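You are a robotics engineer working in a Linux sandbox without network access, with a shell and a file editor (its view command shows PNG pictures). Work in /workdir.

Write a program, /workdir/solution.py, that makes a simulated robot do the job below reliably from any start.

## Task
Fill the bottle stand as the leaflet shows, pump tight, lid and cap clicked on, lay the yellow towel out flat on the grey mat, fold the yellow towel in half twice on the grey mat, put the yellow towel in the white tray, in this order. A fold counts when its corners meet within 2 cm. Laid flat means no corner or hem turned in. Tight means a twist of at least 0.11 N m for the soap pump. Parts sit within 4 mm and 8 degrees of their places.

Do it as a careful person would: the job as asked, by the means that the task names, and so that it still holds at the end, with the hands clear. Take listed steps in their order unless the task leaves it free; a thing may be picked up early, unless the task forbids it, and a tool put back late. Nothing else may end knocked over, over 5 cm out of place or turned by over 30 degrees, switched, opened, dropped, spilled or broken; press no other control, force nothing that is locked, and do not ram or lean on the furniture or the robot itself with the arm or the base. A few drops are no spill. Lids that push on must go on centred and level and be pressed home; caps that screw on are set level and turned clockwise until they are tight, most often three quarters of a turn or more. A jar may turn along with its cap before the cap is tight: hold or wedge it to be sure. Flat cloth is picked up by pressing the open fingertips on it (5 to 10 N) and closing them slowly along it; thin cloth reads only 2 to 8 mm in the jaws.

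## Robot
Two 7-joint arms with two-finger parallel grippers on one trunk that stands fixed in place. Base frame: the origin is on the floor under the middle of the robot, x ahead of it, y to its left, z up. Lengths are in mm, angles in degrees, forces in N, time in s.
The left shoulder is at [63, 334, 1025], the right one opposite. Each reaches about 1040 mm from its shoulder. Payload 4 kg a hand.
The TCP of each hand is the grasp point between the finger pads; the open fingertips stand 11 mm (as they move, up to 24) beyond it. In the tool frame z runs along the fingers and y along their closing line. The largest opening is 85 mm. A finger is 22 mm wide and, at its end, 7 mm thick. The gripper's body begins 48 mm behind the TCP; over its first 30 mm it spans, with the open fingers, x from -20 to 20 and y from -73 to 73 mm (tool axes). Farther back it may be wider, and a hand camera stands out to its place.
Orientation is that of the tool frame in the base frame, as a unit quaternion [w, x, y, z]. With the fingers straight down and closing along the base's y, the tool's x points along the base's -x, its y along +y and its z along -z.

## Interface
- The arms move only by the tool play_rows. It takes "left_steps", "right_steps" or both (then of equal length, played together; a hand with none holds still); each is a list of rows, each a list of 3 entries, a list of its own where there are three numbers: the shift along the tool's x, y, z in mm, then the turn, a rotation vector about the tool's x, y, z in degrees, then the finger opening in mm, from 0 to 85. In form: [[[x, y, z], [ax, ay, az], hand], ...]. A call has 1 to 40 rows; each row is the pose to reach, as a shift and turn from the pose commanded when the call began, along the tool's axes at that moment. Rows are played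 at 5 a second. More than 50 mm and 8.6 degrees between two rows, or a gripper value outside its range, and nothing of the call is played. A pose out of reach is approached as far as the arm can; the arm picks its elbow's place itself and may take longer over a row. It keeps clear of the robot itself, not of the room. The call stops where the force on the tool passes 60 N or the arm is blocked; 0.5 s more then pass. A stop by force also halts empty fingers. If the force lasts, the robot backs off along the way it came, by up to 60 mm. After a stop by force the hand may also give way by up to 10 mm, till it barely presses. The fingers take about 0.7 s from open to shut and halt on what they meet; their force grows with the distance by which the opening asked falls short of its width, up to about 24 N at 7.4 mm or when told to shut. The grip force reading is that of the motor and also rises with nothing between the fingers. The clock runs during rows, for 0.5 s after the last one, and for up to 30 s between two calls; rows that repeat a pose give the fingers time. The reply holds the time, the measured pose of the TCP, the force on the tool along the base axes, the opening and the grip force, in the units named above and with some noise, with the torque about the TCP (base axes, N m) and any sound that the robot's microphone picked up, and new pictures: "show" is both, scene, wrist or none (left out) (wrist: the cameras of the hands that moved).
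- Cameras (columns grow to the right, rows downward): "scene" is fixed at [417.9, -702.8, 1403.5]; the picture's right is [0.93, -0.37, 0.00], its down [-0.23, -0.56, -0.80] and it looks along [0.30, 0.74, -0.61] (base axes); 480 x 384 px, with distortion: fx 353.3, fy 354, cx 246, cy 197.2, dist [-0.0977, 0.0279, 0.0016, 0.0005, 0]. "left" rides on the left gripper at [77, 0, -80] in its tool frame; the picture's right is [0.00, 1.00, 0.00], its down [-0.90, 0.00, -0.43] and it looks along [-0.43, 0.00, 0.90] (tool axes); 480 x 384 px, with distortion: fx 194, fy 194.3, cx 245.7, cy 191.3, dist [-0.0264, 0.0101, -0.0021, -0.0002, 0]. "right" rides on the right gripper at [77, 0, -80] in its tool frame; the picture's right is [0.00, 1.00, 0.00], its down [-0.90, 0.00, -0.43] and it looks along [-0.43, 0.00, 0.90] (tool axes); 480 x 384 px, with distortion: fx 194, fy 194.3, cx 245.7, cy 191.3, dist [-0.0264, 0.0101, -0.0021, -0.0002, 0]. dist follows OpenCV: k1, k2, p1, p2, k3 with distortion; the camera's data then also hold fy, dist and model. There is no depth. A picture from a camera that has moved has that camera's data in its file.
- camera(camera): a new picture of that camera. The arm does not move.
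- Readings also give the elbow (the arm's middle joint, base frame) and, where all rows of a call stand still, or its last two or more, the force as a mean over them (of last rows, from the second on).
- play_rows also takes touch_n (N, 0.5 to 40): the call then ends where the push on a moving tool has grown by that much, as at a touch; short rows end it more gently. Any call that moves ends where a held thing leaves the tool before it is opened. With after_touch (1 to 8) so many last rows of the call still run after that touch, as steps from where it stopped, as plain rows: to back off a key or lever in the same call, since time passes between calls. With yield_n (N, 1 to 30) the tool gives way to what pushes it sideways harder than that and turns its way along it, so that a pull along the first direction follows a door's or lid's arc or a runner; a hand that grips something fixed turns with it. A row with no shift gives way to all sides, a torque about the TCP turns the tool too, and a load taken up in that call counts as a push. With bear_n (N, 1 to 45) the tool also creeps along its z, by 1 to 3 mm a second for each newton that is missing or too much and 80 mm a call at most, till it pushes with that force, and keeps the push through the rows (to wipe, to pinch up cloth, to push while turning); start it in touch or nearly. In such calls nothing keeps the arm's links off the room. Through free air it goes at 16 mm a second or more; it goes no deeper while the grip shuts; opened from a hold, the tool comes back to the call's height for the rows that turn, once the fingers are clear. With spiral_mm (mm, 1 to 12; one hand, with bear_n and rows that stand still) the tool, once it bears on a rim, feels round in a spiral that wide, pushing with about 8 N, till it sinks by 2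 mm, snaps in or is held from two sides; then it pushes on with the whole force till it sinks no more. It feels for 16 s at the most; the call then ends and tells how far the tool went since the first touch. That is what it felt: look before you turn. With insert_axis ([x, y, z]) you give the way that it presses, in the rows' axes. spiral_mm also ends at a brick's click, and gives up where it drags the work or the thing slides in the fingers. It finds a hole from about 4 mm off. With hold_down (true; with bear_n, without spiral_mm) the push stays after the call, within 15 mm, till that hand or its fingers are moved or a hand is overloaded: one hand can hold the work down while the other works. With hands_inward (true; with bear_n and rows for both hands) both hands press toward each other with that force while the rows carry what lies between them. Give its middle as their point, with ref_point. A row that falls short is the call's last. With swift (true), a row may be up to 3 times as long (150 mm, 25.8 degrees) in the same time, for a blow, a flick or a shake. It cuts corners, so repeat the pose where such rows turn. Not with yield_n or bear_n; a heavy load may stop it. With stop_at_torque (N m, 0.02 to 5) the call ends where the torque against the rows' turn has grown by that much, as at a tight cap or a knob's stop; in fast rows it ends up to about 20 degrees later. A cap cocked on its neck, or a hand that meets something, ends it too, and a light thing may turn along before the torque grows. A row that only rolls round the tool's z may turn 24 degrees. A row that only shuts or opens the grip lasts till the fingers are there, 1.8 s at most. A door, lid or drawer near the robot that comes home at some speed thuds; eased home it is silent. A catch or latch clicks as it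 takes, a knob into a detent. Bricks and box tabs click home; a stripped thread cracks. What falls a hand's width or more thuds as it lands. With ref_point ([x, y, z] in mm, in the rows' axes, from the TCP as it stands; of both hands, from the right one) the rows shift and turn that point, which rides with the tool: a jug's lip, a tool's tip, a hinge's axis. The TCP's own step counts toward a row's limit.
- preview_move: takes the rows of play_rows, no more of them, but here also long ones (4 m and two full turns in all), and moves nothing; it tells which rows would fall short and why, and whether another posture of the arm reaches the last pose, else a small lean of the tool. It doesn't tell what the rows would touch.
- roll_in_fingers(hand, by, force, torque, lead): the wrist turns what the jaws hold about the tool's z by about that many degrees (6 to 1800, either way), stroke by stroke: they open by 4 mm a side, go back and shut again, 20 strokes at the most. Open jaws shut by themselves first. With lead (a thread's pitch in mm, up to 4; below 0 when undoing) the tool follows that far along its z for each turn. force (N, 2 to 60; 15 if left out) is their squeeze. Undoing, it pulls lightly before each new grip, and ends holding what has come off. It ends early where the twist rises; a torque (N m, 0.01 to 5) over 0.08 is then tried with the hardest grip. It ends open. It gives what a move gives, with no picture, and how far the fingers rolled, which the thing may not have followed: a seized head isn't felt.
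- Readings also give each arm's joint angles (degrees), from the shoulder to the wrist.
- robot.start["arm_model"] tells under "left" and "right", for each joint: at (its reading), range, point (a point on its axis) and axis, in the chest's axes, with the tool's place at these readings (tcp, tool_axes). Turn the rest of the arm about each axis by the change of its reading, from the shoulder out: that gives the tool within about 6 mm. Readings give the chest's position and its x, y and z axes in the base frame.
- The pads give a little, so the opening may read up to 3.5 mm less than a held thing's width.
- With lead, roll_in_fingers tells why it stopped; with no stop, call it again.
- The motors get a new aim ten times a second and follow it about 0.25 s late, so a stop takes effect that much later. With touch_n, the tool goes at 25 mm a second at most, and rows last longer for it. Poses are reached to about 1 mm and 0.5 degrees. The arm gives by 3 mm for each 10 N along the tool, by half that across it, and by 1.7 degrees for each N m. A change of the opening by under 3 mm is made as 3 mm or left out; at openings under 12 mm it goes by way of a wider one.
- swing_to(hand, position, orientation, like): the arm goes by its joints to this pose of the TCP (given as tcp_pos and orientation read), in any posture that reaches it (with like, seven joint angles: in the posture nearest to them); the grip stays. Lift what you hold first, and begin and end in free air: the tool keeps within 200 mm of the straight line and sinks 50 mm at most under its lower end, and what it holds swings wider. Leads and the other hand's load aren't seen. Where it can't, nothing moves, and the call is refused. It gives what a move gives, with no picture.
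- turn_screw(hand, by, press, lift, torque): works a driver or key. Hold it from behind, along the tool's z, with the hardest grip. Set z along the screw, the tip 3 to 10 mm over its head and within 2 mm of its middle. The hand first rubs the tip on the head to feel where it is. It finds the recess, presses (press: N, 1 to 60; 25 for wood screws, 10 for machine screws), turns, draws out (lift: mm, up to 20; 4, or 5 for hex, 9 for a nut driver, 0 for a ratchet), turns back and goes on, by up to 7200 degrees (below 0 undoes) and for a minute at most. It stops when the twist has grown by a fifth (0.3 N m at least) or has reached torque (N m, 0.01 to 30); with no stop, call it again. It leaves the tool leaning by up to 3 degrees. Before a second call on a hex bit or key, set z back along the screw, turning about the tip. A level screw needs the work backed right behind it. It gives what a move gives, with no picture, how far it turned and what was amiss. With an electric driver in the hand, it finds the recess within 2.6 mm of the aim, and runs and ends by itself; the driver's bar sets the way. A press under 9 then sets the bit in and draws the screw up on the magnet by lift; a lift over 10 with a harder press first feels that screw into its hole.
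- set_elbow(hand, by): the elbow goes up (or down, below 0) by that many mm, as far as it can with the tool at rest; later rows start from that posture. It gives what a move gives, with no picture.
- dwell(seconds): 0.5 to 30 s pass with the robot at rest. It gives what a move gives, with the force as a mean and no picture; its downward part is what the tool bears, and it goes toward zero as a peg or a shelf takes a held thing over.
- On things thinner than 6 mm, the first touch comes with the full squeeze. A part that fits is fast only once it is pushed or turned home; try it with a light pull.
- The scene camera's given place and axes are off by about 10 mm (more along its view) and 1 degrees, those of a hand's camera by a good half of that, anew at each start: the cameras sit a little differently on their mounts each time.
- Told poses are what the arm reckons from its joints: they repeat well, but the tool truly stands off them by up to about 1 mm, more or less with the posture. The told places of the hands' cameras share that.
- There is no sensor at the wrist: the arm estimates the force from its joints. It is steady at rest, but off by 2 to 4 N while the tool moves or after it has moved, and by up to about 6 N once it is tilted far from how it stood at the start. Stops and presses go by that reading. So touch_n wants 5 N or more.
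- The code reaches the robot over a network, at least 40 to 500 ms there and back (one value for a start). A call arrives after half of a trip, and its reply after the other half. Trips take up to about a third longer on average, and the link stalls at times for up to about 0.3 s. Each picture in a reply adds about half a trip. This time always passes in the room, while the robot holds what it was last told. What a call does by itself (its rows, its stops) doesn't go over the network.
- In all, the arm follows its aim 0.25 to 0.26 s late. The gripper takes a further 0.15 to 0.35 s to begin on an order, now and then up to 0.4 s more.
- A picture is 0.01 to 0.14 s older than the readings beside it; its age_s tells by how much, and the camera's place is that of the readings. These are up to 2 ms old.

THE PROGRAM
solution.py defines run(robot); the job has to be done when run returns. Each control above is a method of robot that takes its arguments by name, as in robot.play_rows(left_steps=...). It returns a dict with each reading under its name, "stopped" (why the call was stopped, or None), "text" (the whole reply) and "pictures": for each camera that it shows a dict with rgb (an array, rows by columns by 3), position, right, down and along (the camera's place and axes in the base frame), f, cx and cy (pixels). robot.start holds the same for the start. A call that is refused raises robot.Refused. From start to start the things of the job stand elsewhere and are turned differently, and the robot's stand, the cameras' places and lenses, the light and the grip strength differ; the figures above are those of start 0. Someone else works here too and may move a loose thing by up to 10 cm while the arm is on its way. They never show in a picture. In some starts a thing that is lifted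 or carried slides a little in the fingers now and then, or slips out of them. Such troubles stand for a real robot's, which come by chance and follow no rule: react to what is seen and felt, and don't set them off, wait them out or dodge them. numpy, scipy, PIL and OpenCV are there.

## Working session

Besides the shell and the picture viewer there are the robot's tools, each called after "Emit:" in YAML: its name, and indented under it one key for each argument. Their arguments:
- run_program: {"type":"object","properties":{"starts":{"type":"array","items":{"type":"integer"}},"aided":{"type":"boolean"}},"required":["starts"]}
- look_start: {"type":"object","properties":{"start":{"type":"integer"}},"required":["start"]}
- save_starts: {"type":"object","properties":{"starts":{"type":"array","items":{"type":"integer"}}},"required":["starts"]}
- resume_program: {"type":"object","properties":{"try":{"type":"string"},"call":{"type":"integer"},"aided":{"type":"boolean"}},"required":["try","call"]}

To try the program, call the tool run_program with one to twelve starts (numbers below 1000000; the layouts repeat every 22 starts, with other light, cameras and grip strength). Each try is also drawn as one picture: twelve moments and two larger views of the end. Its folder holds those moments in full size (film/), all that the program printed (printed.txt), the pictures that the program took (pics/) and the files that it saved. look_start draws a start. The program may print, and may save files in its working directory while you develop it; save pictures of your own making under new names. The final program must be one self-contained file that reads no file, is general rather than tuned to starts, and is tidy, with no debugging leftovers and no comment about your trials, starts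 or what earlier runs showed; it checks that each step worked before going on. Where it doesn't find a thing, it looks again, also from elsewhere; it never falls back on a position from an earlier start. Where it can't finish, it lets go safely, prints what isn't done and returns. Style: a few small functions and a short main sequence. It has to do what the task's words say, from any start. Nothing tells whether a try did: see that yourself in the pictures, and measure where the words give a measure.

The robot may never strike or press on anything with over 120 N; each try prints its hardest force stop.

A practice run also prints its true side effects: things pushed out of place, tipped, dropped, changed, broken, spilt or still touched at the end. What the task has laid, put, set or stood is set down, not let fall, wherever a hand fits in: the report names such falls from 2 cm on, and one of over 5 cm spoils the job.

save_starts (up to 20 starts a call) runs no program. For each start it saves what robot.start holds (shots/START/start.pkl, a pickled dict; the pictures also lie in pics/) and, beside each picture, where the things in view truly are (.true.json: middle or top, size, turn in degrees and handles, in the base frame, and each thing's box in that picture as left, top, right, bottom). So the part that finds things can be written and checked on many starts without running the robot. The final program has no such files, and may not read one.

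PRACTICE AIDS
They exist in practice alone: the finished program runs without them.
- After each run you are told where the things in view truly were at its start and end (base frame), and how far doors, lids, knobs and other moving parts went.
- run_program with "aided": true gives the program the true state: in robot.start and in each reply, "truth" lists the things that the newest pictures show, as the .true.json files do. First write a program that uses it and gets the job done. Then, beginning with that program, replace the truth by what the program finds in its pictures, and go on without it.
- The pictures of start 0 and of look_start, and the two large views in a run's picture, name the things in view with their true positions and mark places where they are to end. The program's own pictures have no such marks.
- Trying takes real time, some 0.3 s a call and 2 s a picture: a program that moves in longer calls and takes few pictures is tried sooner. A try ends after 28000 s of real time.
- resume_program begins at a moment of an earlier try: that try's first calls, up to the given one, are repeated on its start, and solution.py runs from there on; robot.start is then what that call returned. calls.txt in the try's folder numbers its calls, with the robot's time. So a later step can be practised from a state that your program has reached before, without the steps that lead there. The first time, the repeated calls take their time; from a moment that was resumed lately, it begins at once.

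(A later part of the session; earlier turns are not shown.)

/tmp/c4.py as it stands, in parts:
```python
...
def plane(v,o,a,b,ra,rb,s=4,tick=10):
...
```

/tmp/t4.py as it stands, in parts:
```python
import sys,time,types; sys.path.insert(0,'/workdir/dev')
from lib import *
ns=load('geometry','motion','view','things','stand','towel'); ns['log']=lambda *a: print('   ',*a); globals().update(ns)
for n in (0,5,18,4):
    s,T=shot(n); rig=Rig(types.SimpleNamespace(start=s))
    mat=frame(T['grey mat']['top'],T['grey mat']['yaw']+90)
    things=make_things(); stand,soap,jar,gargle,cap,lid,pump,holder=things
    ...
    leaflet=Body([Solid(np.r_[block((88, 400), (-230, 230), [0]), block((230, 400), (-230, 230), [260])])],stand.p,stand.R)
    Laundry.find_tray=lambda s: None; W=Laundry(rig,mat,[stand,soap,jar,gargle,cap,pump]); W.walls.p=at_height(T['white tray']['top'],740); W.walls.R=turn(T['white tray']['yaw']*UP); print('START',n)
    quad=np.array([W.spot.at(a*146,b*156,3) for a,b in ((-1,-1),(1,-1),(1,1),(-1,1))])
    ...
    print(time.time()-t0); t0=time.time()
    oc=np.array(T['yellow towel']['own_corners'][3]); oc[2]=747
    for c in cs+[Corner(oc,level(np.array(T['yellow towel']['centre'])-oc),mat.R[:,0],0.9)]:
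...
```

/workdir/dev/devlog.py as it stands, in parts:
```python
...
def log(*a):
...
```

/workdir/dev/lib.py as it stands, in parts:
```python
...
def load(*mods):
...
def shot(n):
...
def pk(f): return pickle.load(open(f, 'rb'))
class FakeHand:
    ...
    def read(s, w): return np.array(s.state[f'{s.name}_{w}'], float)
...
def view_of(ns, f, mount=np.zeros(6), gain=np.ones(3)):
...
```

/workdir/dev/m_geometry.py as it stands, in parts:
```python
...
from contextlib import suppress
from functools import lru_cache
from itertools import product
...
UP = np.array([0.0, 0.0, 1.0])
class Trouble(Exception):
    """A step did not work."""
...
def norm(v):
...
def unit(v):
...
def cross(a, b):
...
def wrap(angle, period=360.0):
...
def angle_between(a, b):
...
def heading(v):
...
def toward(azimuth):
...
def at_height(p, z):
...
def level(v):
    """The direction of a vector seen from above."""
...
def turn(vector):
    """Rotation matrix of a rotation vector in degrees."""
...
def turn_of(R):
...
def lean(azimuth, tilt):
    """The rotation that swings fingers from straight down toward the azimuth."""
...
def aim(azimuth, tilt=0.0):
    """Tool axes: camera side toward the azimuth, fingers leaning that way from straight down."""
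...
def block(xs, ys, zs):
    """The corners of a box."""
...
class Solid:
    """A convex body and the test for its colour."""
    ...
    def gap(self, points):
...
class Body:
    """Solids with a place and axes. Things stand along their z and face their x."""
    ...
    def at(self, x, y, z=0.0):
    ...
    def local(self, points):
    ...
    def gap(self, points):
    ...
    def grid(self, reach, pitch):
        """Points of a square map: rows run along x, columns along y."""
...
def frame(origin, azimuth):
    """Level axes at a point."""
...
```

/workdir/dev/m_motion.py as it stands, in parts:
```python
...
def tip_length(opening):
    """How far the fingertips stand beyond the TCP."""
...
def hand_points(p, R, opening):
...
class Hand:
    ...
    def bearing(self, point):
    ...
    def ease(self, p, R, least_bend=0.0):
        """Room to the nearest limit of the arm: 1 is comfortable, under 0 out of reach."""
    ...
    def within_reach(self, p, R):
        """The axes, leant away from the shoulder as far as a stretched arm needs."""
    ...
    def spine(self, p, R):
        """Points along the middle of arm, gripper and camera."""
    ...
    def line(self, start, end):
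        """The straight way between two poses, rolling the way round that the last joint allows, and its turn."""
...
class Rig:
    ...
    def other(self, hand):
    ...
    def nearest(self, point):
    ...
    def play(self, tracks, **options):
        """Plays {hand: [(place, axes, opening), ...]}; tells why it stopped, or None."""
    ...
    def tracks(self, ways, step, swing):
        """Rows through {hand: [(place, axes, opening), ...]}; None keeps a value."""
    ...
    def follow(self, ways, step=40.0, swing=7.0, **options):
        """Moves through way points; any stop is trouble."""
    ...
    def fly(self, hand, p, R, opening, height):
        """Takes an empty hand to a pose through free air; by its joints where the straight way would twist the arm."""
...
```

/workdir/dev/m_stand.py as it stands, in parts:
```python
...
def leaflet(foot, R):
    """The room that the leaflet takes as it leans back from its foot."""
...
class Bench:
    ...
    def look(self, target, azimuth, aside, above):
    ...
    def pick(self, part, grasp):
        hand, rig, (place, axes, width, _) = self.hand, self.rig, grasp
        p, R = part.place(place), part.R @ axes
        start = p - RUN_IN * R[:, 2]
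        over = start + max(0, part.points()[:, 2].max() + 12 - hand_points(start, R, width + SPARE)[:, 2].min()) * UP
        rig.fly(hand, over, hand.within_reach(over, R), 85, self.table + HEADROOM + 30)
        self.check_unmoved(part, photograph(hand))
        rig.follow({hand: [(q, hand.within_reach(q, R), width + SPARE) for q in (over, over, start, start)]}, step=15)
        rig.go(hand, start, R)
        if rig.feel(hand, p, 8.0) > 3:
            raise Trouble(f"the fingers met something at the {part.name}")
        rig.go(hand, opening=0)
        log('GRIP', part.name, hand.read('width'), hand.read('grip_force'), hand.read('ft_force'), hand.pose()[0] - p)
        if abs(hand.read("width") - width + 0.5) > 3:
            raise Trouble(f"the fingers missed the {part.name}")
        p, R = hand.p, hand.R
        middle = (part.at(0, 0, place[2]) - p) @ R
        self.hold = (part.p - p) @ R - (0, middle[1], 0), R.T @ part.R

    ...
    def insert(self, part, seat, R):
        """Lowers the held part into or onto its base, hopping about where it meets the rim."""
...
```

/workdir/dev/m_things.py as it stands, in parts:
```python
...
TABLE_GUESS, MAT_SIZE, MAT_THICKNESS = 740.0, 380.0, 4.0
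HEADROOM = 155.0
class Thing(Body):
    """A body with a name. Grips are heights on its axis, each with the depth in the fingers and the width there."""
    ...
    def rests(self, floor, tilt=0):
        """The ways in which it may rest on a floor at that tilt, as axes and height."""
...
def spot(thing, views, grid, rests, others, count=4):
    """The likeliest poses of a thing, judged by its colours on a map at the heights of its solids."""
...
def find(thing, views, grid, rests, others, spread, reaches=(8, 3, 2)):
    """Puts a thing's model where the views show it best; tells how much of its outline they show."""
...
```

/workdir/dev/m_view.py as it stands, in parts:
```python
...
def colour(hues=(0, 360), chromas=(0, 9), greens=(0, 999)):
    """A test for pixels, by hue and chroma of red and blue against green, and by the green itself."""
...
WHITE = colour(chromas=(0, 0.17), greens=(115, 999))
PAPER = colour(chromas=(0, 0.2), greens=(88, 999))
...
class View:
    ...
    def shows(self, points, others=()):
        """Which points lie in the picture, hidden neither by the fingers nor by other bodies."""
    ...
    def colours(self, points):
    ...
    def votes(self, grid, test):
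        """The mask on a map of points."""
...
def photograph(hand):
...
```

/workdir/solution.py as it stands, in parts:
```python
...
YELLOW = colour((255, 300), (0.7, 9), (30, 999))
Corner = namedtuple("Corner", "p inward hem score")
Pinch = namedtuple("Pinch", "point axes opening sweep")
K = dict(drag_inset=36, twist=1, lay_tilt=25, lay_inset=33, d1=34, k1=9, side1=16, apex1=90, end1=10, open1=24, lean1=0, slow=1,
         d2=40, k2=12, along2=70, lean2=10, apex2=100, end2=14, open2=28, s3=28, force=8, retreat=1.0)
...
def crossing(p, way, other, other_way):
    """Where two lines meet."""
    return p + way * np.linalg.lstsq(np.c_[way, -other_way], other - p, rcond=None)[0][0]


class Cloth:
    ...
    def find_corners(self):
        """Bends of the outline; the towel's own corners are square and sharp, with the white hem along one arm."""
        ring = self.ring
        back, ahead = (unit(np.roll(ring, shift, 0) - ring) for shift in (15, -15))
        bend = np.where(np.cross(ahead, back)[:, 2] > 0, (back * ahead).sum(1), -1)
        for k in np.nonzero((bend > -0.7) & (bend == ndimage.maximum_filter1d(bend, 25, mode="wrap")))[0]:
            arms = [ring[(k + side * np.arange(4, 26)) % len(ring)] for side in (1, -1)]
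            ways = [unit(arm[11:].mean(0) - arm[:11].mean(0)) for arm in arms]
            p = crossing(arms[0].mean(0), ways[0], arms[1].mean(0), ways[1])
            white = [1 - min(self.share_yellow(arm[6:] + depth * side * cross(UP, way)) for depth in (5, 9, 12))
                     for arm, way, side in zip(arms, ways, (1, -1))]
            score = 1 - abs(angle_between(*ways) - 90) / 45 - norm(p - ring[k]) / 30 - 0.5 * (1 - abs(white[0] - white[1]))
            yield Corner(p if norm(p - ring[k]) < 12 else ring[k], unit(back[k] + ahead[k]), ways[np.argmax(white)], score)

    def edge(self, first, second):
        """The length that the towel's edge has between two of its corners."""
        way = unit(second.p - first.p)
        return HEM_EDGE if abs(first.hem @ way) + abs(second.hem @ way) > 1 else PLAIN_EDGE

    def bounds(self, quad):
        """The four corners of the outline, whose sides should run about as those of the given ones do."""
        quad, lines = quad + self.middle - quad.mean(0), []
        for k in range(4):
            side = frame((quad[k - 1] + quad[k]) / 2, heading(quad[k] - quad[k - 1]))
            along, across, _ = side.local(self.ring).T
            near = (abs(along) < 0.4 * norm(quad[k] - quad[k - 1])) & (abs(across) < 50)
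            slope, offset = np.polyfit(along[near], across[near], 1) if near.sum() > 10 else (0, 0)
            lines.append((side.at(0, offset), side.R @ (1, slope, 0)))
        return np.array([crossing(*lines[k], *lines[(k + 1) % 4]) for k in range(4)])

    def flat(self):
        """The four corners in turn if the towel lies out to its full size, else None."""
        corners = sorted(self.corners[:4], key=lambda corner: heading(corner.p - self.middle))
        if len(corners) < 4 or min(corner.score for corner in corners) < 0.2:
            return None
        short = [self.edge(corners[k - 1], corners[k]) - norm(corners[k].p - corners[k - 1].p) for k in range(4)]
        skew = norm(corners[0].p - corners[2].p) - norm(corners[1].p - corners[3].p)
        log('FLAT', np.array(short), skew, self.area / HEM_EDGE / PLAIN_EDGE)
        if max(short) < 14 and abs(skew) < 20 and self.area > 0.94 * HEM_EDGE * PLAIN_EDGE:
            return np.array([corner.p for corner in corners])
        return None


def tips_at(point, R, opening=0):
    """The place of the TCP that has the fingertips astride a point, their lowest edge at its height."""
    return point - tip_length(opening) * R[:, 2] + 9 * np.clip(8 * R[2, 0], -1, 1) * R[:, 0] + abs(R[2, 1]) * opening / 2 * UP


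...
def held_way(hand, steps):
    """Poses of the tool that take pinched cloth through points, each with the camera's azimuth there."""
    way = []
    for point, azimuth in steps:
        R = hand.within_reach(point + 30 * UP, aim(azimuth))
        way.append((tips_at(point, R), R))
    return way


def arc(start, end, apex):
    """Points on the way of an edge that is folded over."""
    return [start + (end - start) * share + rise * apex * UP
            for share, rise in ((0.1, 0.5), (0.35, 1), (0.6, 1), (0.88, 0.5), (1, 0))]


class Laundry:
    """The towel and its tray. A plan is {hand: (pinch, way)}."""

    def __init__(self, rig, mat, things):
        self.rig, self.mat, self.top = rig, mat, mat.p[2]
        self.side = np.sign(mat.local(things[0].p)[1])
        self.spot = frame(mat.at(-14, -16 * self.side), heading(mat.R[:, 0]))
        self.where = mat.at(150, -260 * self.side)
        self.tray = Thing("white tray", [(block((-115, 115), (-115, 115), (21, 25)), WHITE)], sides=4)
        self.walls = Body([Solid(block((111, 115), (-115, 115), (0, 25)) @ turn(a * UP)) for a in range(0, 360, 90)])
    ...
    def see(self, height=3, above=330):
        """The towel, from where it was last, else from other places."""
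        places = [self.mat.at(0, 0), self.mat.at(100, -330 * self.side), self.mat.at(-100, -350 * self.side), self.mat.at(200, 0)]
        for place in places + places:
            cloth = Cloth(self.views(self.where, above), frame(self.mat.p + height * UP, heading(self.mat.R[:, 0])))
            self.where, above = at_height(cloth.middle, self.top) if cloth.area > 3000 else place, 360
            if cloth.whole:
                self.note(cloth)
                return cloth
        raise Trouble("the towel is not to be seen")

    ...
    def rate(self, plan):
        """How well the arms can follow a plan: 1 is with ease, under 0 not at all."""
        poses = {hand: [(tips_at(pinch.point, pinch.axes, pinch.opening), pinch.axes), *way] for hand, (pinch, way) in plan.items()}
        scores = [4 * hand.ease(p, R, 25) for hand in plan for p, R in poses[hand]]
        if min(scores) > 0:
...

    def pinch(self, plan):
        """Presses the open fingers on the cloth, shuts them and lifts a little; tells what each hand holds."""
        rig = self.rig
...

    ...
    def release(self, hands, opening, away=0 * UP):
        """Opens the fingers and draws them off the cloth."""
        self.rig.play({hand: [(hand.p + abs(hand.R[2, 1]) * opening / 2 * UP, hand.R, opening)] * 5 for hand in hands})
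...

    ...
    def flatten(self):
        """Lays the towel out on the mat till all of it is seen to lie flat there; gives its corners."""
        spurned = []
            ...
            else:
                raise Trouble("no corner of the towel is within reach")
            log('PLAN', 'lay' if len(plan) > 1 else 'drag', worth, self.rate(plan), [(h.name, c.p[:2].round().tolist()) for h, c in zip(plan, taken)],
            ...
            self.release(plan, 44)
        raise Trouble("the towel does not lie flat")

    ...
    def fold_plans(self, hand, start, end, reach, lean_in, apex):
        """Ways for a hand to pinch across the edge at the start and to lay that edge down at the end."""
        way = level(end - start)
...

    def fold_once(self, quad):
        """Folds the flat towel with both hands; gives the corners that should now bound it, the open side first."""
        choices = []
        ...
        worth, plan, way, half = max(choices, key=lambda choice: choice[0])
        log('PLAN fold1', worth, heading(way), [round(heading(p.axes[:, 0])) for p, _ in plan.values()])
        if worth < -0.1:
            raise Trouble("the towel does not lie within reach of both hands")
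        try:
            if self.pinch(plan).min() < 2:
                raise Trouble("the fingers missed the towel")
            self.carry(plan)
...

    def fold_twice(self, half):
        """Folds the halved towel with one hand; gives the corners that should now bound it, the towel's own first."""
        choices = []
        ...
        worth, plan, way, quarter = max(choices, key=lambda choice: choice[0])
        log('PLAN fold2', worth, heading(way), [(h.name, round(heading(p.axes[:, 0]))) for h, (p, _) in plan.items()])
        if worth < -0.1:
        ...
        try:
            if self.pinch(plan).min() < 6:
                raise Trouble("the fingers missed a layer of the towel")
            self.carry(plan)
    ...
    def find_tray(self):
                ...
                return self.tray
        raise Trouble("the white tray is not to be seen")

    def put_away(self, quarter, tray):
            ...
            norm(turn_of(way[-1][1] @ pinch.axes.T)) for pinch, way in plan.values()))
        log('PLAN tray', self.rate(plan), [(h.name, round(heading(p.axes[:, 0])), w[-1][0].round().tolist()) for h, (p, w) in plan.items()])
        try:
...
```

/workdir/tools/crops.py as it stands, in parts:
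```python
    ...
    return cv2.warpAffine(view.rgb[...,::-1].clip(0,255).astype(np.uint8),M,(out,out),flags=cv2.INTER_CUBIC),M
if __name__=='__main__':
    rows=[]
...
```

```bash
cd /workdir; cp dev/m_towel.py dev/old_towel.py; cat > dev/m_towel.py <<'E'


# ---------------------------------------------------------------- the towel

HEM_EDGE, PLAIN_EDGE, SIDE = 292.0, 312.0, 302.0
PIXEL, MAP_REACH = 2.0, 640
YELLOW = colour((255, 300), (0.7, 9), (30, 999))
Corner = namedtuple("Corner", "p inward hem score")
Edge = namedtuple("Edge", "ends inward score")
Pinch = namedtuple("Pinch", "point axes opening sweep")
K = dict(drag_inset=36, twist=0, stretch=0, lag=0, d1=34, k1=9, side1=16, apex1=90, end1=10, open1=24, retreat=1.0,
         d2=34, sweep2=1, lean2=0, force=8, k2=12, along2=70, apex2=100, end2=14, open2=28, s3=28, lift='edge', along3=55, d3=38, always=0)


def reddish(rgb):
    return rgb[..., 0] > 135


def crossing(p, way, other, other_way):
    """Where two lines meet."""
    return p + way * np.linalg.lstsq(np.c_[way, -other_way], other - p, rcond=None)[0][0]


class Cloth:
    """The towel's outline as the views show it on a map, and the corners and edges on it."""

    def __init__(self, views, plane, tray):
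        self.plane, grid = plane, plane.grid(MAP_REACH, PIXEL)
        yellow, bright = (np.fmin.reduce([view.votes(grid, test) for view in views]) for test in (YELLOW, reddish))
        self.yellow, unseen = ndimage.binary_opening(yellow > 0), np.isnan(yellow)
        hems = (bright > 0) & (ndimage.distance_transform_edt(~self.yellow) < 8.5) & (abs(tray.local(grid)[..., :2]).max(-1) > 128)
        cloth = cv2.morphologyEx((self.yellow | hems).astype(np.uint8), cv2.MORPH_CLOSE, cv2.getStructuringElement(cv2.MORPH_ELLIPSE, (11, 11)))
        ring = max(cv2.findContours(cloth, cv2.RETR_EXTERNAL, cv2.CHAIN_APPROX_NONE)[0], key=cv2.contourArea, default=None)
        self.area = 0.0 if ring is None else cv2.contourArea(ring) * PIXEL ** 2
        self.whole, self.corners = False, []
        if self.area > 3000:
            columns, rows = ring[:, 0].T
            self.whole = ndimage.binary_dilation(unseen, iterations=2)[rows, columns].mean() < 0.02
            points = grid[np.r_[rows, rows[0]], np.r_[columns, columns[0]]]
            run = np.r_[0, np.cumsum(norm(np.diff(points, axis=0)))]
            self.ring = np.stack([np.interp(np.arange(0, run[-1], PIXEL), run, c) for c in points.T], -1)
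            self.middle = grid[cv2.drawContours(np.zeros_like(cloth), [ring], 0, 1, -1) > 0].mean(0)
            self.corners = sorted(self.find_corners(), key=lambda corner: -corner.score)

    def cells(self, points):
        return tuple(np.clip((self.plane.local(points)[..., :2] + MAP_REACH) / PIXEL, 0, len(self.yellow) - 1).round().astype(int).T)

    def find_corners(self):
        """Bends of the outline; the towel's own corners are square and sharp, with the white hem along one arm."""
        ring = self.ring
        back, ahead = (unit(np.roll(ring, shift, 0) - ring) for shift in (15, -15))
        bend = np.where(np.cross(ahead, back)[:, 2] > 0, (back * ahead).sum(1), -1)
        for k in np.nonzero((bend > -0.7) & (bend == ndimage.maximum_filter1d(bend, 25, mode="wrap")))[0]:
            arms = [ring[(k + side * np.arange(4, 26)) % len(ring)] for side in (1, -1)]
            ways = [unit(arm[11:].mean(0) - arm[:11].mean(0)) for arm in arms]
            p = crossing(arms[0].mean(0), ways[0], arms[1].mean(0), ways[1])
            white = [1 - min(self.yellow[self.cells(arm[6:] + depth * side * cross(UP, way))].mean() for depth in (5, 9, 12))
                     for arm, way, side in zip(arms, ways, (1, -1))]
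            score = 1 - abs(angle_between(*ways) - 90) / 45 - norm(p - ring[k]) / 30 - 0.5 * (1 - abs(white[0] - white[1]))
            yield Corner(p if norm(p - ring[k]) < 12 else ring[k], unit(back[k] + ahead[k]), ways[np.argmax(white)], score)

    def edges(self):
        """Straight stretches of the outline; the towel's own edges run along its stripes or square to them."""
        ring, smooth = self.ring, ndimage.gaussian_filter(self.yellow.astype(np.float32), 1.5)
        slope = (ndimage.sobel(smooth, 0) + 1j * ndimage.sobel(smooth, 1)) * np.exp(1j * np.radians(heading(self.plane.R[:, 0])))
        bends = [norm(ring[:, :2] - p).argmin() for p in cv2.approxPolyDP(ring[:, None, :2].astype(np.float32), 5, True)[:, 0]]
        for first, last in product(bends, repeat=2):
            piece = np.roll(ring, -first, 0)[:(last - first) % len(ring) + 1]
            inward = cross(UP, level(piece[-1] - piece[0]))
            if 150 < norm(piece[-1] - piece[0]) < 340 and abs((piece - piece[0]) @ inward).max() < 17:
                stripes = slope[self.cells(piece[8:-8] + np.arange(9, 26, 2)[:, None, None] * inward)] * np.exp(-1j * np.radians(heading(inward)))
                square = (abs(stripes) ** 2 * np.cos(4 * np.angle(stripes))).sum() / ((abs(stripes) ** 2).sum() + 10)
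                corners = [next((corner for corner in self.corners if norm(corner.p - p) < 18), Corner(p, 0, 0, 0)) for p in piece[[-1, 0]]]
                ends = np.array([corner.p for corner in corners])
                yield Edge(ends, inward, min(SIDE, norm(ends[1] - ends[0])) / SIDE + 0.6 * (square - 1) + 0.3 * sum(max(0, c.score) for c in corners))

    def length(self, first, second):
        """The length that the towel's edge has between two of its corners."""
        way = unit(second.p - first.p)
        return HEM_EDGE if abs(first.hem @ way) + abs(second.hem @ way) > 1 else PLAIN_EDGE

    def bounds(self, quad):
        """The four corners of the outline, whose sides should run about as those of the given ones do."""
        quad, lines = quad + self.middle - quad.mean(0), []
        for k in range(4):
            side = frame((quad[k - 1] + quad[k]) / 2, heading(quad[k] - quad[k - 1]))
            along, across, _ = side.local(self.ring).T
            near = (abs(along) < 0.4 * norm(quad[k] - quad[k - 1])) & (abs(across) < 50)
            slope, offset = np.polyfit(along[near], across[near], 1) if near.sum() > 10 else (0, 0)
            lines.append((side.at(0, offset), side.R @ (1, slope, 0)))
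        return np.array([crossing(*lines[k], *lines[(k + 1) % 4]) for k in range(4)])

    def flat(self):
        """The four corners in turn if the towel lies out to its full size, else None."""
        corners = sorted(self.corners[:4], key=lambda corner: heading(corner.p - self.middle))
        if len(corners) < 4 or min(corner.score for corner in corners) < 0.2:
            return None
        short = [self.length(corners[k - 1], corners[k]) - norm(corners[k].p - corners[k - 1].p) for k in range(4)]
        skew = norm(corners[0].p - corners[2].p) - norm(corners[1].p - corners[3].p)
        log('FLAT', np.array(short), skew, self.area / HEM_EDGE / PLAIN_EDGE)
        if max(short) < 16 and abs(skew) < 45 and self.area > 0.95 * HEM_EDGE * PLAIN_EDGE:
            return np.array([corner.p for corner in corners])
        return None

    def still_there(self, view):
        """Whether a new view has cloth just inside the outline and none outside it."""
        inward = np.cross(UP, unit(np.roll(self.ring, -4, 0) - np.roll(self.ring, 4, 0)))
        points = np.r_[self.ring + 7 * inward, self.ring - 7 * inward]
        shown = view.shows(points)
        seen = view.colours(points[shown])
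        inside = np.arange(len(points))[shown] < len(self.ring)
        wrong = np.where(inside, ~(YELLOW(seen) | PAPER(seen) & reddish(seen)), YELLOW(seen))
        log('STILL', int(shown.sum()), wrong.sum() / max(60, len(wrong)))
        return wrong.sum() / max(60, len(wrong)) < 0.2


def tips_at(point, R, opening=0):
    """The place of the TCP that has the fingertips astride a point, their lowest edge at its height."""
    return point - tip_length(opening) * R[:, 2] + 9 * np.clip(8 * R[2, 0], -1, 1) * R[:, 0] + abs(R[2, 1]) * opening / 2 * UP


def pinch_at(hand, point, azimuth, opening=44, sweep=0 * UP):
    """A pinch with the camera toward the azimuth that leans, both fingertips level, as little as the arm's reach allows."""
    for tilt in sorted(range(-40, 57, 4), key=abs):
        R = aim(azimuth, tilt)
        if min(hand.ease(tips_at(point + rise * UP, R), R, 38) for rise in (0, 30)) > 0.2:
            break
    return Pinch(point, R, opening, sweep)


def pinch_across(hand, point, inward, side):
    """A pinch in which one finger pins the cloth at the point while the other sweeps its edge up against it."""
    return pinch_at(hand, point - 22 * inward, heading(inward) + side, 44, 22 * inward)


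def held_way(hand, steps):
    """Poses of the tool that take pinched cloth through points, each with the camera's azimuth there."""
    way = []
    for point, azimuth in steps:
        R = hand.within_reach(point + 30 * UP, aim(azimuth))
        way.append((tips_at(point, R), R))
    return way


def arc(start, end, apex):
    """Points on the way of an edge that is folded over."""
    return [start + (end - start) * share + rise * apex * UP
            for share, rise in ((0.1, 0.5), (0.35, 1), (0.6, 1), (0.88, 0.5), (1, 0))]


def descent(end, way, length, drag):
    """Points on the way of hanging cloth that is laid down backward and drawn taut."""
    return [end + (length * ahead + drag * rest) * way + (length * rise + 7) * UP
            for ahead, rest, rise in ((1, 1, 1.07), (0.7, 0.8, 0.87), (0.4, 0.55, 0.66), (0.16, 0.35, 0.38), (0.03, 0.25, 0.14), (0, 0, 0.03), (0, 0, 0))]


class Laundry:
    """The towel and its tray. A plan is {hand: (pinch, way)}."""

    def __init__(self, rig, mat, things):
        self.rig, self.mat, self.top = rig, mat, mat.p[2]
        self.side = np.sign(mat.local(things[0].p)[1])
        self.spot = frame(mat.at(-10, -6 * self.side), heading(mat.R[:, 0]))
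        self.where = mat.at(150, -260 * self.side)
        self.tray = Thing("white tray", [(block((-115, 115), (-115, 115), (21, 25)), WHITE)], sides=4)
        self.walls = Body([Solid(block((111, 115), (-115, 115), (0, 25)) @ turn(a * UP)) for a in range(0, 360, 90)])
        self.obstacles = [*things, self.walls, leaflet(mat.at(200, 205 * self.side), mat.R)]
        self.find_tray()

    def stow(self, *hands):
        for hand in hands:
            if norm(hand.p - hand.rest[0]) > 20:
                self.rig.fly(hand, *hand.rest, 85, self.top + 190)

    def views(self, target, above=330):
        hand = self.rig.nearest(target)
        self.stow(self.rig.other(hand))
        return [look(hand, target, hand.bearing(target) + side, 70, above, self.top + HEADROOM) for side in (-30, 30)]

    def see(self, height=3, above=330):
        """The towel, from where it was last, else from other places."""
        places = [self.mat.at(0, 0), self.mat.at(100, -330 * self.side), self.mat.at(-100, -350 * self.side), self.mat.at(200, 0)]
        for place in places + places:
            self.cloth = Cloth(self.views(self.where, above), frame(self.mat.p + height * UP, heading(self.mat.R[:, 0])), self.tray)
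            self.where, above = at_height(self.cloth.middle, self.top) if self.cloth.area > 3000 else place, 360
            if self.cloth.whole:
                self.note(self.cloth)
                return self.cloth
        raise Trouble("the towel is not to be seen")

    # Handling

    def rate(self, plan):
        """How well the arms can follow a plan: 1 is with ease, under 0 not at all."""
        poses = {hand: [(tips_at(at_height(pinch.point, self.top + 3), pinch.axes, pinch.opening), pinch.axes), *way] for hand, (pinch, way) in plan.items()}
        scores = [4 * hand.ease(p, R, 25) for hand in plan for p, R in poses[hand]]
        if min(scores) > 0:
            for hand, (pinch, _) in plan.items():
                points = np.concatenate([hand_points(p, R, pinch.opening) for p, R in poses[hand]])
                scores += [(body.gap(points) - 4) / 20 for body in self.obstacles]
            for first, second in zip(*poses.values()) if len(plan) > 1 else []:
                spines = [hand.spine(*pose) for hand, pose in zip(plan, (first, second))]
                scores.append((norm(spines[0][:, None] - spines[1]).min() - 110) / 60)
        tilt = max(angle_between(R[:, 2], -UP) for hand in plan for _, R in (poses[hand][0], poses[hand][-1]))
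        return min(scores) if min(scores) <= 0 else min(0.6, *scores) * (1 - tilt / 150)

    def pinch(self, plan):
        """Presses the open fingers on the cloth, shuts them and lifts a little; tells what each hand holds."""
        rig = self.rig
        self.stow(*(hand for hand in rig.hands if hand not in plan or len(plan) > 1 and norm(hand.p - plan[rig.other(hand)][0].point) < 350))
        for hand, ((point, R, opening, _), _) in plan.items():
            rig.fly(hand, tips_at(point + 45 * UP, R, opening), R, opening, self.top + 170)
        self.cloth.still_there(photograph(hand))
        rig.follow({hand: [(tips_at(point + 3 * UP, R, opening), R, None)] for hand, ((point, R, opening, _), _) in plan.items()}, step=15)
        for hand, ((_, _, opening, sweep), _) in plan.items():
            shut = [0, 0, 0, 0.22, 0.44, 0.66, 1, 1, 1, 1] if sweep.any() else [0, 0, 0, 1, 1]
            rig.play({hand: [(hand.p + swept * sweep, hand.R, opening * (1 - share)) for share, swept in zip(shut, [0] * K['lag'] + shut)]},
                     bear_n=K['force'], insert_axis=(-UP @ hand.R).tolist())
        rig.play({hand: [(hand.p + lift * UP, hand.R, 0) for lift in (8, 16, 16)] for hand in plan})
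        log('PINCH', {hand.name: float(hand.read("width")) for hand in plan})
        return np.array([hand.read("width") for hand in plan])

    def carry(self, ways):
        self.rig.follow({hand: [(p, R, 0) for p, R in way] for hand, way in ways.items()}, step=28)
        log('HELD', {hand.name: (float(hand.read("width")), hand.read("ft_force").tolist()) for hand in ways})
        if min(hand.read("width") for hand in ways) < 1.5:
            raise Trouble("the towel has slipped out of the fingers")

    def release(self, hands, opening, away=0 * UP):
        """Opens the fingers and draws them off the cloth."""
        self.rig.play({hand: [(hand.p + abs(hand.R[2, 1]) * opening / 2 * UP, hand.R, opening)] * 5 for hand in hands})
        self.rig.follow({hand: [(p, hand.within_reach(p, hand.R), None) for p in (
            hand.p + 15 * away + 2 * UP, hand.p + 35 * away + 7 * UP, hand.p + 45 * away + 35 * UP, hand.p + 45 * away + 80 * UP)]
            for hand in hands})

    # Laying out

    def lay_plan(self, edge, way, hands):
        """Lifts the towel by both ends of an edge and lays it down so that it reaches out that way from the hands."""
        start, twist, plan = frame(edge.ends.mean(0), heading(edge.inward)), wrap(heading(way) - heading(edge.inward)), {}
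        down = descent(self.spot.p - SIDE / 2 * way, way, SIDE - 30, 30)
        steps = [(start.p + (down[0] - start.p) * (0.25, 0.25, 0.4), 0.2), (start.p + (down[0] - start.p) * (0.6, 0.6, 0.8), 0.6),
                 *((p, 1) for p in down)]
        for hand, end, azimuth in product(hands, edge.ends, (90, -90, 45, -45, 0, 135, -135)):
            if hand not in plan and (hand is hands[0]) == (end[0] == edge.ends[0][0]):
                across, aside = abs(azimuth) == 90, start.local(end)[1]
                held = np.array([K['d1'] if across else 26, aside - np.sign(aside) * (16 if across else 26), 0])
                pinch = (pinch_across(hand, start.place(held), edge.inward, azimuth) if across
                         else pinch_at(hand, start.place(held), heading(edge.inward) + azimuth))
                choice = pinch, held_way(hand, [(p + turn(share * twist * UP) @ start.R @ held, heading(edge.inward) + azimuth + share * twist)
                                                for p, share in steps])
                if self.rate({hand: choice}) > 0:
                    plan[hand] = choice
        return plan if len(plan) == 2 else None

    def drag_plan(self, corner, hand, aside, deeper):
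        """Draws the towel by a corner across the mat, lifting it clear first where it lies in the way."""
        end, way = self.spot.at(-122, 122 * self.side), self.spot.R @ unit([1, -self.side, 0])
        point, twist = corner.p + (K['drag_inset'] + deeper) * corner.inward, wrap(heading(way) - heading(corner.inward))
        azimuth = hand.bearing(point) + aside
        if (point - end) @ way > 250 and abs(twist) < 80:
            twist = twist if K['twist'] else 11
            steps = [(point + 30 * UP, 0), (point + (end - point) * 0.4 + 105 * UP, 0.6), (end + 8 * way + 45 * UP, 1), (end - 8 * way + 25 * UP, 1), (end + 9 * UP, 1)]
        else:
            down, twist = descent(end, way, 390, 0), K.get('flip', 0)
            steps = [*((point + (down[0] - point) * (share, share, share ** 0.6), share / 2) for share in (0.15, 0.4, 0.7, 1)), *((p, 1) for p in down)]
        return {hand: (pinch_at(hand, point, azimuth, 48), held_way(hand, [(p, azimuth + share * twist) for p, share in steps]))}

    def choices(self, cloth):
        """Ways to open the towel out: their worth, the places that they take hold of, and how to plan them."""
        on_mat = abs(self.mat.local(cloth.middle)[:2]).max() < 230
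        for edge, azimuth, hands in product(cloth.edges() if on_mat else [], range(0, 360, 90), (self.rig.hands, self.rig.hands[::-1])):
            way = self.spot.R @ toward(azimuth)
            twist = angle_between(way, edge.inward)
            if edge.score > 0.35 and twist < 140:
                yield 1 + edge.score - twist / 600 + 0.1 * way @ self.spot.R[:, 0], edge.ends, partial(self.lay_plan, edge, way, hands)
        for corner, hand, aside, deeper in product(cloth.corners, self.rig.hands, (0, 45, -45, 90, -90), (0, 12, 24, 36)):
            toward_mat = 0 if on_mat else 0.4 * corner.inward @ self.spot.R @ unit([1, -self.side, 0])
            yield (corner.score + toward_mat - abs(aside) / 600 - deeper / 150 - norm(corner.p - hand.shoulder) / 4000,
                   [corner.p], partial(self.drag_plan, corner, hand, aside, deeper))

    def lay(self, plan):
        """Lifts the pinched edge, draws it taut, lets it stop swinging and lays the towel down."""
        self.carry({hand: way[:3] for hand, (_, way) in plan.items()})
        first, second = plan
        apart, slack = level(first.p - second.p), np.clip(PLAIN_EDGE - 30 - norm(first.p - second.p), 0, 50) * K['stretch']
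        stop = self.rig.play(self.rig.tracks({first: [(first.p + slack / 2 * apart, None, 0)] + [(None, None, 0)] * 4,
                                              second: [(second.p - slack / 2 * apart, None, 0)] + [(None, None, 0)] * 4}, 3.0, 7.0), touch_n=5)
        log('STRETCH', slack, bool(stop), [(hand.p - way[2][0]).round().tolist() for hand, (_, way) in plan.items()], [hand.read("ft_force").tolist() for hand in plan])
        self.carry({hand: [(p + ((hand.p - way[2][0]) @ apart) * apart, R) for p, R in way[3:]] for hand, (_, way) in plan.items()})

    def flatten(self):
        """Lays the towel out on the mat till all of it is seen to lie flat there; gives its corners."""
        spurned, laid = [], False
        for _ in range(24):
            cloth = self.see()
            quad = cloth.flat()
            if quad is not None and abs(self.mat.local(quad)[:, :2]).max() < 192 and (laid or not K['always']):
                return quad
            for worth, places, make in sorted(self.choices(cloth), key=lambda choice: 0.5 * sum(
                    norm(p - q) < 25 for p, q in product(choice[1], spurned)) - choice[0]):
                plan = make()
                if plan and self.rate(plan) > 0:
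                    break
            else:
                raise Trouble("no corner of the towel is within reach")
            log('PLAN', 'lay' if len(plan) > 1 else 'drag', worth, self.rate(plan), [p[:2].round().tolist() for p in places],
                [(h.name, round(heading(pinch.axes[:, 0])), bool(pinch.sweep.any()), way[-1][0].round().tolist()) for h, (pinch, way) in plan.items()])
            try:
                widths = self.pinch(plan)
                bad = [pinch.point for (pinch, _), width in zip(plan.values(), widths) if width < 2 or width > 7.4 and len(spurned) < 2]
                spurned = spurned + [min(places, key=lambda p: norm(p - point)) for point in bad] if bad else []
                if not bad:
                    self.where, laid = self.spot.p, len(plan) > 1
                    self.lay(plan) if laid else self.carry({hand: way for hand, (_, way) in plan.items()})
            except Trouble as trouble:
                log('TROUBLE', trouble)
            self.release(plan, 44)
        raise Trouble("the towel does not lie flat")

    # Folding

    def fold_plans(self, hand, start, end, depth, spring, apex):
        """Ways for a hand to pinch across the edge at the start and to lay that edge down at the end."""
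        way = level(end - start)
        for side in 90, -90:
            yield (pinch_across(hand, start + depth * way, way, side),
                   held_way(hand, [(p, heading(way) + side) for p in arc(start + depth * way, end - spring * way, apex)]))

    def fold_once(self, quad):
        """Folds the flat towel with both hands; gives the corners that should now bound it, the open side first."""
        choices = []
        for k, step in product(range(4), (1, -1)):
            a, b, c, d = (quad[(k + step * n) % 4] for n in range(4))
            inset, way = K['side1'] * level(b - a), level(c + d - a - b)
            for left, right in product(*(list(self.fold_plans(hand, start + side * inset, end + side * inset + K['end1'] * UP,
                                                              K['d1'], K['d1'] - K['k1'], K['apex1']))
                                         for hand, start, end, side in zip(self.rig.hands, (a, b), (d, c), (1, -1)))):
                plan = dict(zip(self.rig.hands, (left, right)))
                choices.append((self.rate(plan) * (1.2 + 0.2 * way @ self.spot.R[:, 0]), plan, way, np.array([d, c, (b + c) / 2, (a + d) / 2])))
        worth, plan, way, half = max(choices, key=lambda choice: choice[0])
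        log('PLAN fold1', worth, heading(way), [round(heading(p.axes[:, 0])) for p, _ in plan.values()])
        if worth < -0.1:
            raise Trouble("the towel does not lie within reach of both hands")
        try:
            if self.pinch(plan).min() < 2:
                raise Trouble("the fingers missed the towel")
            self.carry({hand: way for hand, (_, way) in plan.items()})
        finally:
            self.release(plan, K['open1'], way * K['retreat'])
        self.where = half.mean(0)
        return half

    def fold_twice(self, half):
        """Folds the halved towel with one hand; gives the corners that should now bound it, the towel's own first."""
        choices = []
        for hand, (a, b, c, d) in product(self.rig.hands, (half, half[[1, 0, 3, 2]])):
            inset, way = K['along2'] * level(c + d - a - b), level(b - a)
            quarter = np.array([b, c, (c + d) / 2, (a + b) / 2])
            onward = max(self.rate(plan) for plan in self.lifts(quarter))
            for pinch, steps in self.fold_plans(hand, a + inset, b + inset + (6 + K['end2']) * UP, K['d2'], K['d2'] - K['k2'], K['apex2']):
                pinch = pinch._replace(axes=lean(heading(way), K['lean2']) @ pinch.axes, sweep=pinch.sweep * K['sweep2'], point=pinch.point + pinch.sweep * (1 - K['sweep2']))
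                choices.append((self.rate({hand: (pinch, steps)}) + min(0, onward), {hand: (pinch, steps)}, way, quarter))
        worth, plan, way, quarter = max(choices, key=lambda choice: choice[0])
        log('PLAN fold2', worth, heading(way), [(h.name, round(heading(p.axes[:, 0]))) for h, (p, _) in plan.items()])
        if worth < -0.1:
            raise Trouble("the towel does not lie within reach")
        try:
            if self.pinch(plan).min() < 6:
                raise Trouble("the fingers missed a layer of the towel")
            self.carry({hand: way for hand, (_, way) in plan.items()})
        finally:
            self.release(plan, K['open2'], way * K['retreat'])
        self.where = quarter.mean(0)
        return quarter

    def lifts(self, quarter, tray=None):
        """Plans that take the folded towel near the place where its corners meet and, given the tray, lay it in there."""
        along, inward = level(quarter[1] - quarter[0]), level(quarter[3] + quarter[2] - quarter[0] - quarter[1])
        if K['lift'] == 'corner':
            inward = unit(along + inward)
            point, length = quarter[0] + K['s3'] * inward, 212 - K['s3']
            pinches = [(hand, pinch_at(hand, point, azimuth, 85)) for hand, azimuth in product(self.rig.hands, (heading(inward), heading(-inward)))]
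        else:
            point, length = quarter[0] + K['along3'] * along + K['d3'] * inward, 150 - K['d3']
            pinches = [(hand, pinch_across(hand, point, inward, side)) for hand, side in product(self.rig.hands, (90, -90))]
        held = frame(quarter.mean(0), heading(inward)).local(point) * (1, 1, 0)
        for hand, pinch in pinches:
            if tray is None:
                yield {hand: (pinch, [])}
            for way in (tray.R @ toward(a + 45 * (K['lift'] == 'corner')) for a in range(0, 360, 90)) if tray else []:
                twist, end = wrap(heading(way) - heading(inward)), frame(at_height(tray.p, self.top + 10), heading(way)).place(held)
                down = descent(end, way, length, 15)
                lifted, top = point + 0.6 * length * inward + (length + 60) * UP, at_height(down[0], self.top + length + 70)
                steps = [(point + 15 * inward + 60 * UP, 0), (lifted, 0), *((lifted + (top - lifted) * s, s) for s in (0.25, 0.5, 0.75, 1, 1, 1, 1)), *((p, 1) for p in down)]
                yield {hand: (pinch, held_way(hand, [(p, heading(pinch.axes[:, 0]) + share * twist) for p, share in steps]))}

    def find_tray(self):
        for target in (self.mat.at(-80, -350 * self.side), self.mat.at(80, -420 * self.side), self.mat.at(-80, -520 * self.side)):
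            views = self.views(target)
            if find(self.tray, views, frame(target, 0).grid(400, 6.0), [(R, self.top - MAT_THICKNESS) for R, _ in self.tray.rests(0)], [],
                    [10, 10, 0.01, 0.01, 0.01, 5], (10, 4, 2)) > 0.3:
                self.walls.p, self.walls.R = self.tray.p, self.tray.R
                return self.tray
        raise Trouble("the white tray is not to be seen")

    def put_away(self, quarter, tray):
        plan = max(self.lifts(quarter, tray), key=lambda plan: self.rate(plan) - 0.001 * sum(
            norm(turn_of(way[-1][1] @ pinch.axes.T)) for pinch, way in plan.values()))
        log('PLAN tray', self.rate(plan), [(h.name, round(heading(p.axes[:, 0])), w[-1][0].round().tolist()) for h, (p, w) in plan.items()])
        try:
            if self.pinch(plan).min() < 6:
                raise Trouble("the fingers missed a layer of the towel")
            self.carry({hand: way for hand, (_, way) in plan.items()})
        finally:
            self.release(plan, 60)
        self.where = at_height(tray.p, self.top)

    def note(self, cloth):
        pass
E
sed -i 's/^from functools import lru_cache/from functools import lru_cache, partial/' dev/m_geometry.py
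cat > tools/ortho.py <<'E'
import sys, glob, cv2, numpy as np
sys.path.insert(0, '/workdir/dev')
from lib import *
ns = load('geometry', 'motion', 'view', 'things', 'stand', 'towel'); ns['log'] = lambda *a: None
def V(f):
    d = pk(f); return view_of(ns, f, d['mount'], d['gain'])
def pair(run, n):
    fs = sorted(glob.glob(f'/workdir/runs/{run}/v/*.pkl'), key=lambda f: int(f.split('/')[-1].split('_')[0])); i = next(k for k, f in enumerate(fs) if int(f.split('/')[-1].split('_')[0]) == n)
    return [V(f) for f in fs[i - 1:i + 1]]
def towel(v): return next((t for t in v.truth or [] if t['name'] == 'yellow towel'), None)
def scene(run, z=747):
    st = int(run.split('start')[1]) % 22; T = shot(st)[1]; tr = T['white tray']; m = T['grey mat']; m = m.get('centre') or m['top']
    return ns['frame']((m[0], m[1], z), -45 if st in (18, 21) else 0), ns['frame']((tr.get('centre') or tr['top']), tr['yaw'])
def cloth_of(run, n, z=747):
    vs = pair(run, n); return ns['Cloth'](vs, *scene(run, z)), vs
def ortho(run, n, size=250, pitch=1.25, z=747, text=''):
    cl, vs = cloth_of(run, n, z); t = towel(vs[1]) or towel(vs[0])
    c = cl.middle if cl.area > 3000 else np.array(t['centre'])
    F = ns['frame']((c[0], c[1], z), ns['heading'](cl.plane.R[:, 0])); g = F.grid(size, pitch)[::-1, ::-1]
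    v = max(vs, key=lambda v: v.shows(cl.ring).sum())
    im = np.clip(v.colours(g), 0, 255).astype(np.uint8)[..., ::-1].copy()
    P = lambda p: tuple(int(x) for x in ((size - F.local(np.array(p, float))[[1, 0]]) / pitch))
    if t:
        for k, p in enumerate(t['own_corners']): cv2.circle(im, P(p), 2, (0, 0, 255), -1); cv2.putText(im, str(k), P(p), 0, 0.5, (0, 0, 255), 1)
    for k in cl.corners[:5] if size > 150 else []:
        if k.score > 0: cv2.circle(im, P(k.p), 6, (255, 100, 0), 1); cv2.putText(im, f'{k.score:.1f}', P(k.p - k.inward * 22 + F.R @ (-5, 12, 0)), 0, 0.4, (255, 255, 255), 1)
    if os.environ.get('E'):
        for e in sorted(cl.edges(), key=lambda e: -e.score)[:4]:
            cv2.line(im, P(e.ends[0]), P(e.ends[1]), (255, 0, 255), 1); cv2.putText(im, f'{e.score:.2f}', P(e.ends.mean(0) + e.inward * 20), 0, 0.45, (160, 0, 0), 1)
    cv2.putText(im, f"{run.split('start')[1]}:{n} o={t and t['lies_open']} a={cl.area / 292 / 312:.2f} {text}", (3, 12), 0, 0.45, (0, 255, 255), 1)
    return im
def sheet(ims, cols, out):
    while len(ims) % cols: ims.append(np.zeros_like(ims[0]))
    cv2.imwrite(out, np.vstack([np.hstack(ims[r:r + cols]) for r in range(0, len(ims), cols)]))
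if __name__ == '__main__':
    out, cols, size, pitch, run = sys.argv[1], int(sys.argv[2]), float(sys.argv[3]), float(sys.argv[4]), sys.argv[5]
    sheet([ortho(f'{run}_start{a.split(":")[0]}', int(a.split(':')[1]), size, pitch, float(os.environ.get('Z', 747))) for a in sys.argv[6:]], cols, out)
E
E=1 python3 tools/ortho.py /tmp/a.png 5 230 1.4 019 4:43 13:113 4:65 4:79 13:147 13:54 13:215 13:280 4:189 4:266; cat /tmp/t4.py | cut -c1-200
```

```text
import sys,time,types; sys.path.insert(0,'/workdir/dev')
from lib import *
ns=load('geometry','motion','view','things','stand','towel'); ns['log']=lambda *a: print('   ',*a); globals().update(ns)
for n in (0,5,18,4):
    s,T=shot(n); rig=Rig(types.SimpleNamespace(start=s))
    mat=frame(T['grey mat']['top'],T['grey mat']['yaw']+90)
    things=make_things(); stand,soap,jar,gargle,cap,lid,pump,holder=things
    stand.p=at_height(mat.at(45,323),740); stand.R=mat.R
    for t,o in ((soap,(0,65,6)),(jar,(0,-2.5,6)),(gargle,(0,-69,6)),(cap,(0,-69,74)),(pump,(0,65,95))): t.p=stand.place(np.array(o,float)); t.R=mat.R
    leaflet=Body([Solid(np.r_[block((88, 400), (-230, 230), [0]), block((230, 400), (-230, 230), [260])])],stand.p,stand.R)
    Laundry.find_tray=lambda s: None; W=Laundry(rig,mat,[stand,soap,jar,gargle,cap,pump]); W.walls.p=at_height(T['white tray']['top'],740); W.walls.R=turn(T['white tray']['yaw']*UP); print('START',n)
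    quad=np.array([W.spot.at(a*146,b*156,3) for a,b in ((-1,-1),(1,-1),(1,1),(-1,1))])
    cs=[Corner(q,level(W.spot.p-q),mat.R[:,0],0.9) for q in quad]
    cl=Cloth.__new__(Cloth)
    t0=time.time()
    for w,plan,tk in W.lays(cl,cs):
        r=W.rate(plan)
        if r>-0.1: print(' lay',[[k is c for c in cs].index(True) for k in tk],round(w,2),round(r,2),[way[-1][0].round().tolist() for _,way in plan.values()])
    print(time.time()-t0); t0=time.time()
    oc=np.array(T['yellow towel']['own_corners'][3]); oc[2]=747
    for c in cs+[Corner(oc,level(np.array(T['yellow towel']['centre'])-oc),mat.R[:,0],0.9)]:
        print(' drag',[(list(plan)[0].name[0],round(float(w),2),round(float(W.rate(plan)),2)) for w,plan,tk in W.drags(cl,[c]) if W.rate(plan)>0][:3])
    print(time.time()-t0); t0=time.time()
    W.pinch=lambda plan: np.array([9.]); W.carry=lambda plan: print('      ',[(h.name,p.point.round().tolist(),round(angle_between(p.axes[:,2],-UP)),w[-1][0].round().tolist(),round(angle_between(w[-1]
    half=W.fold_once(quad); print(time.time()-t0); t0=time.time()
    qu=W.fold_twice(half); print(time.time()-t0); t0=time.time()
    W.put_away(qu,frame(T['white tray']['top'],T['white tray']['yaw'])); print(time.time()-t0)
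```

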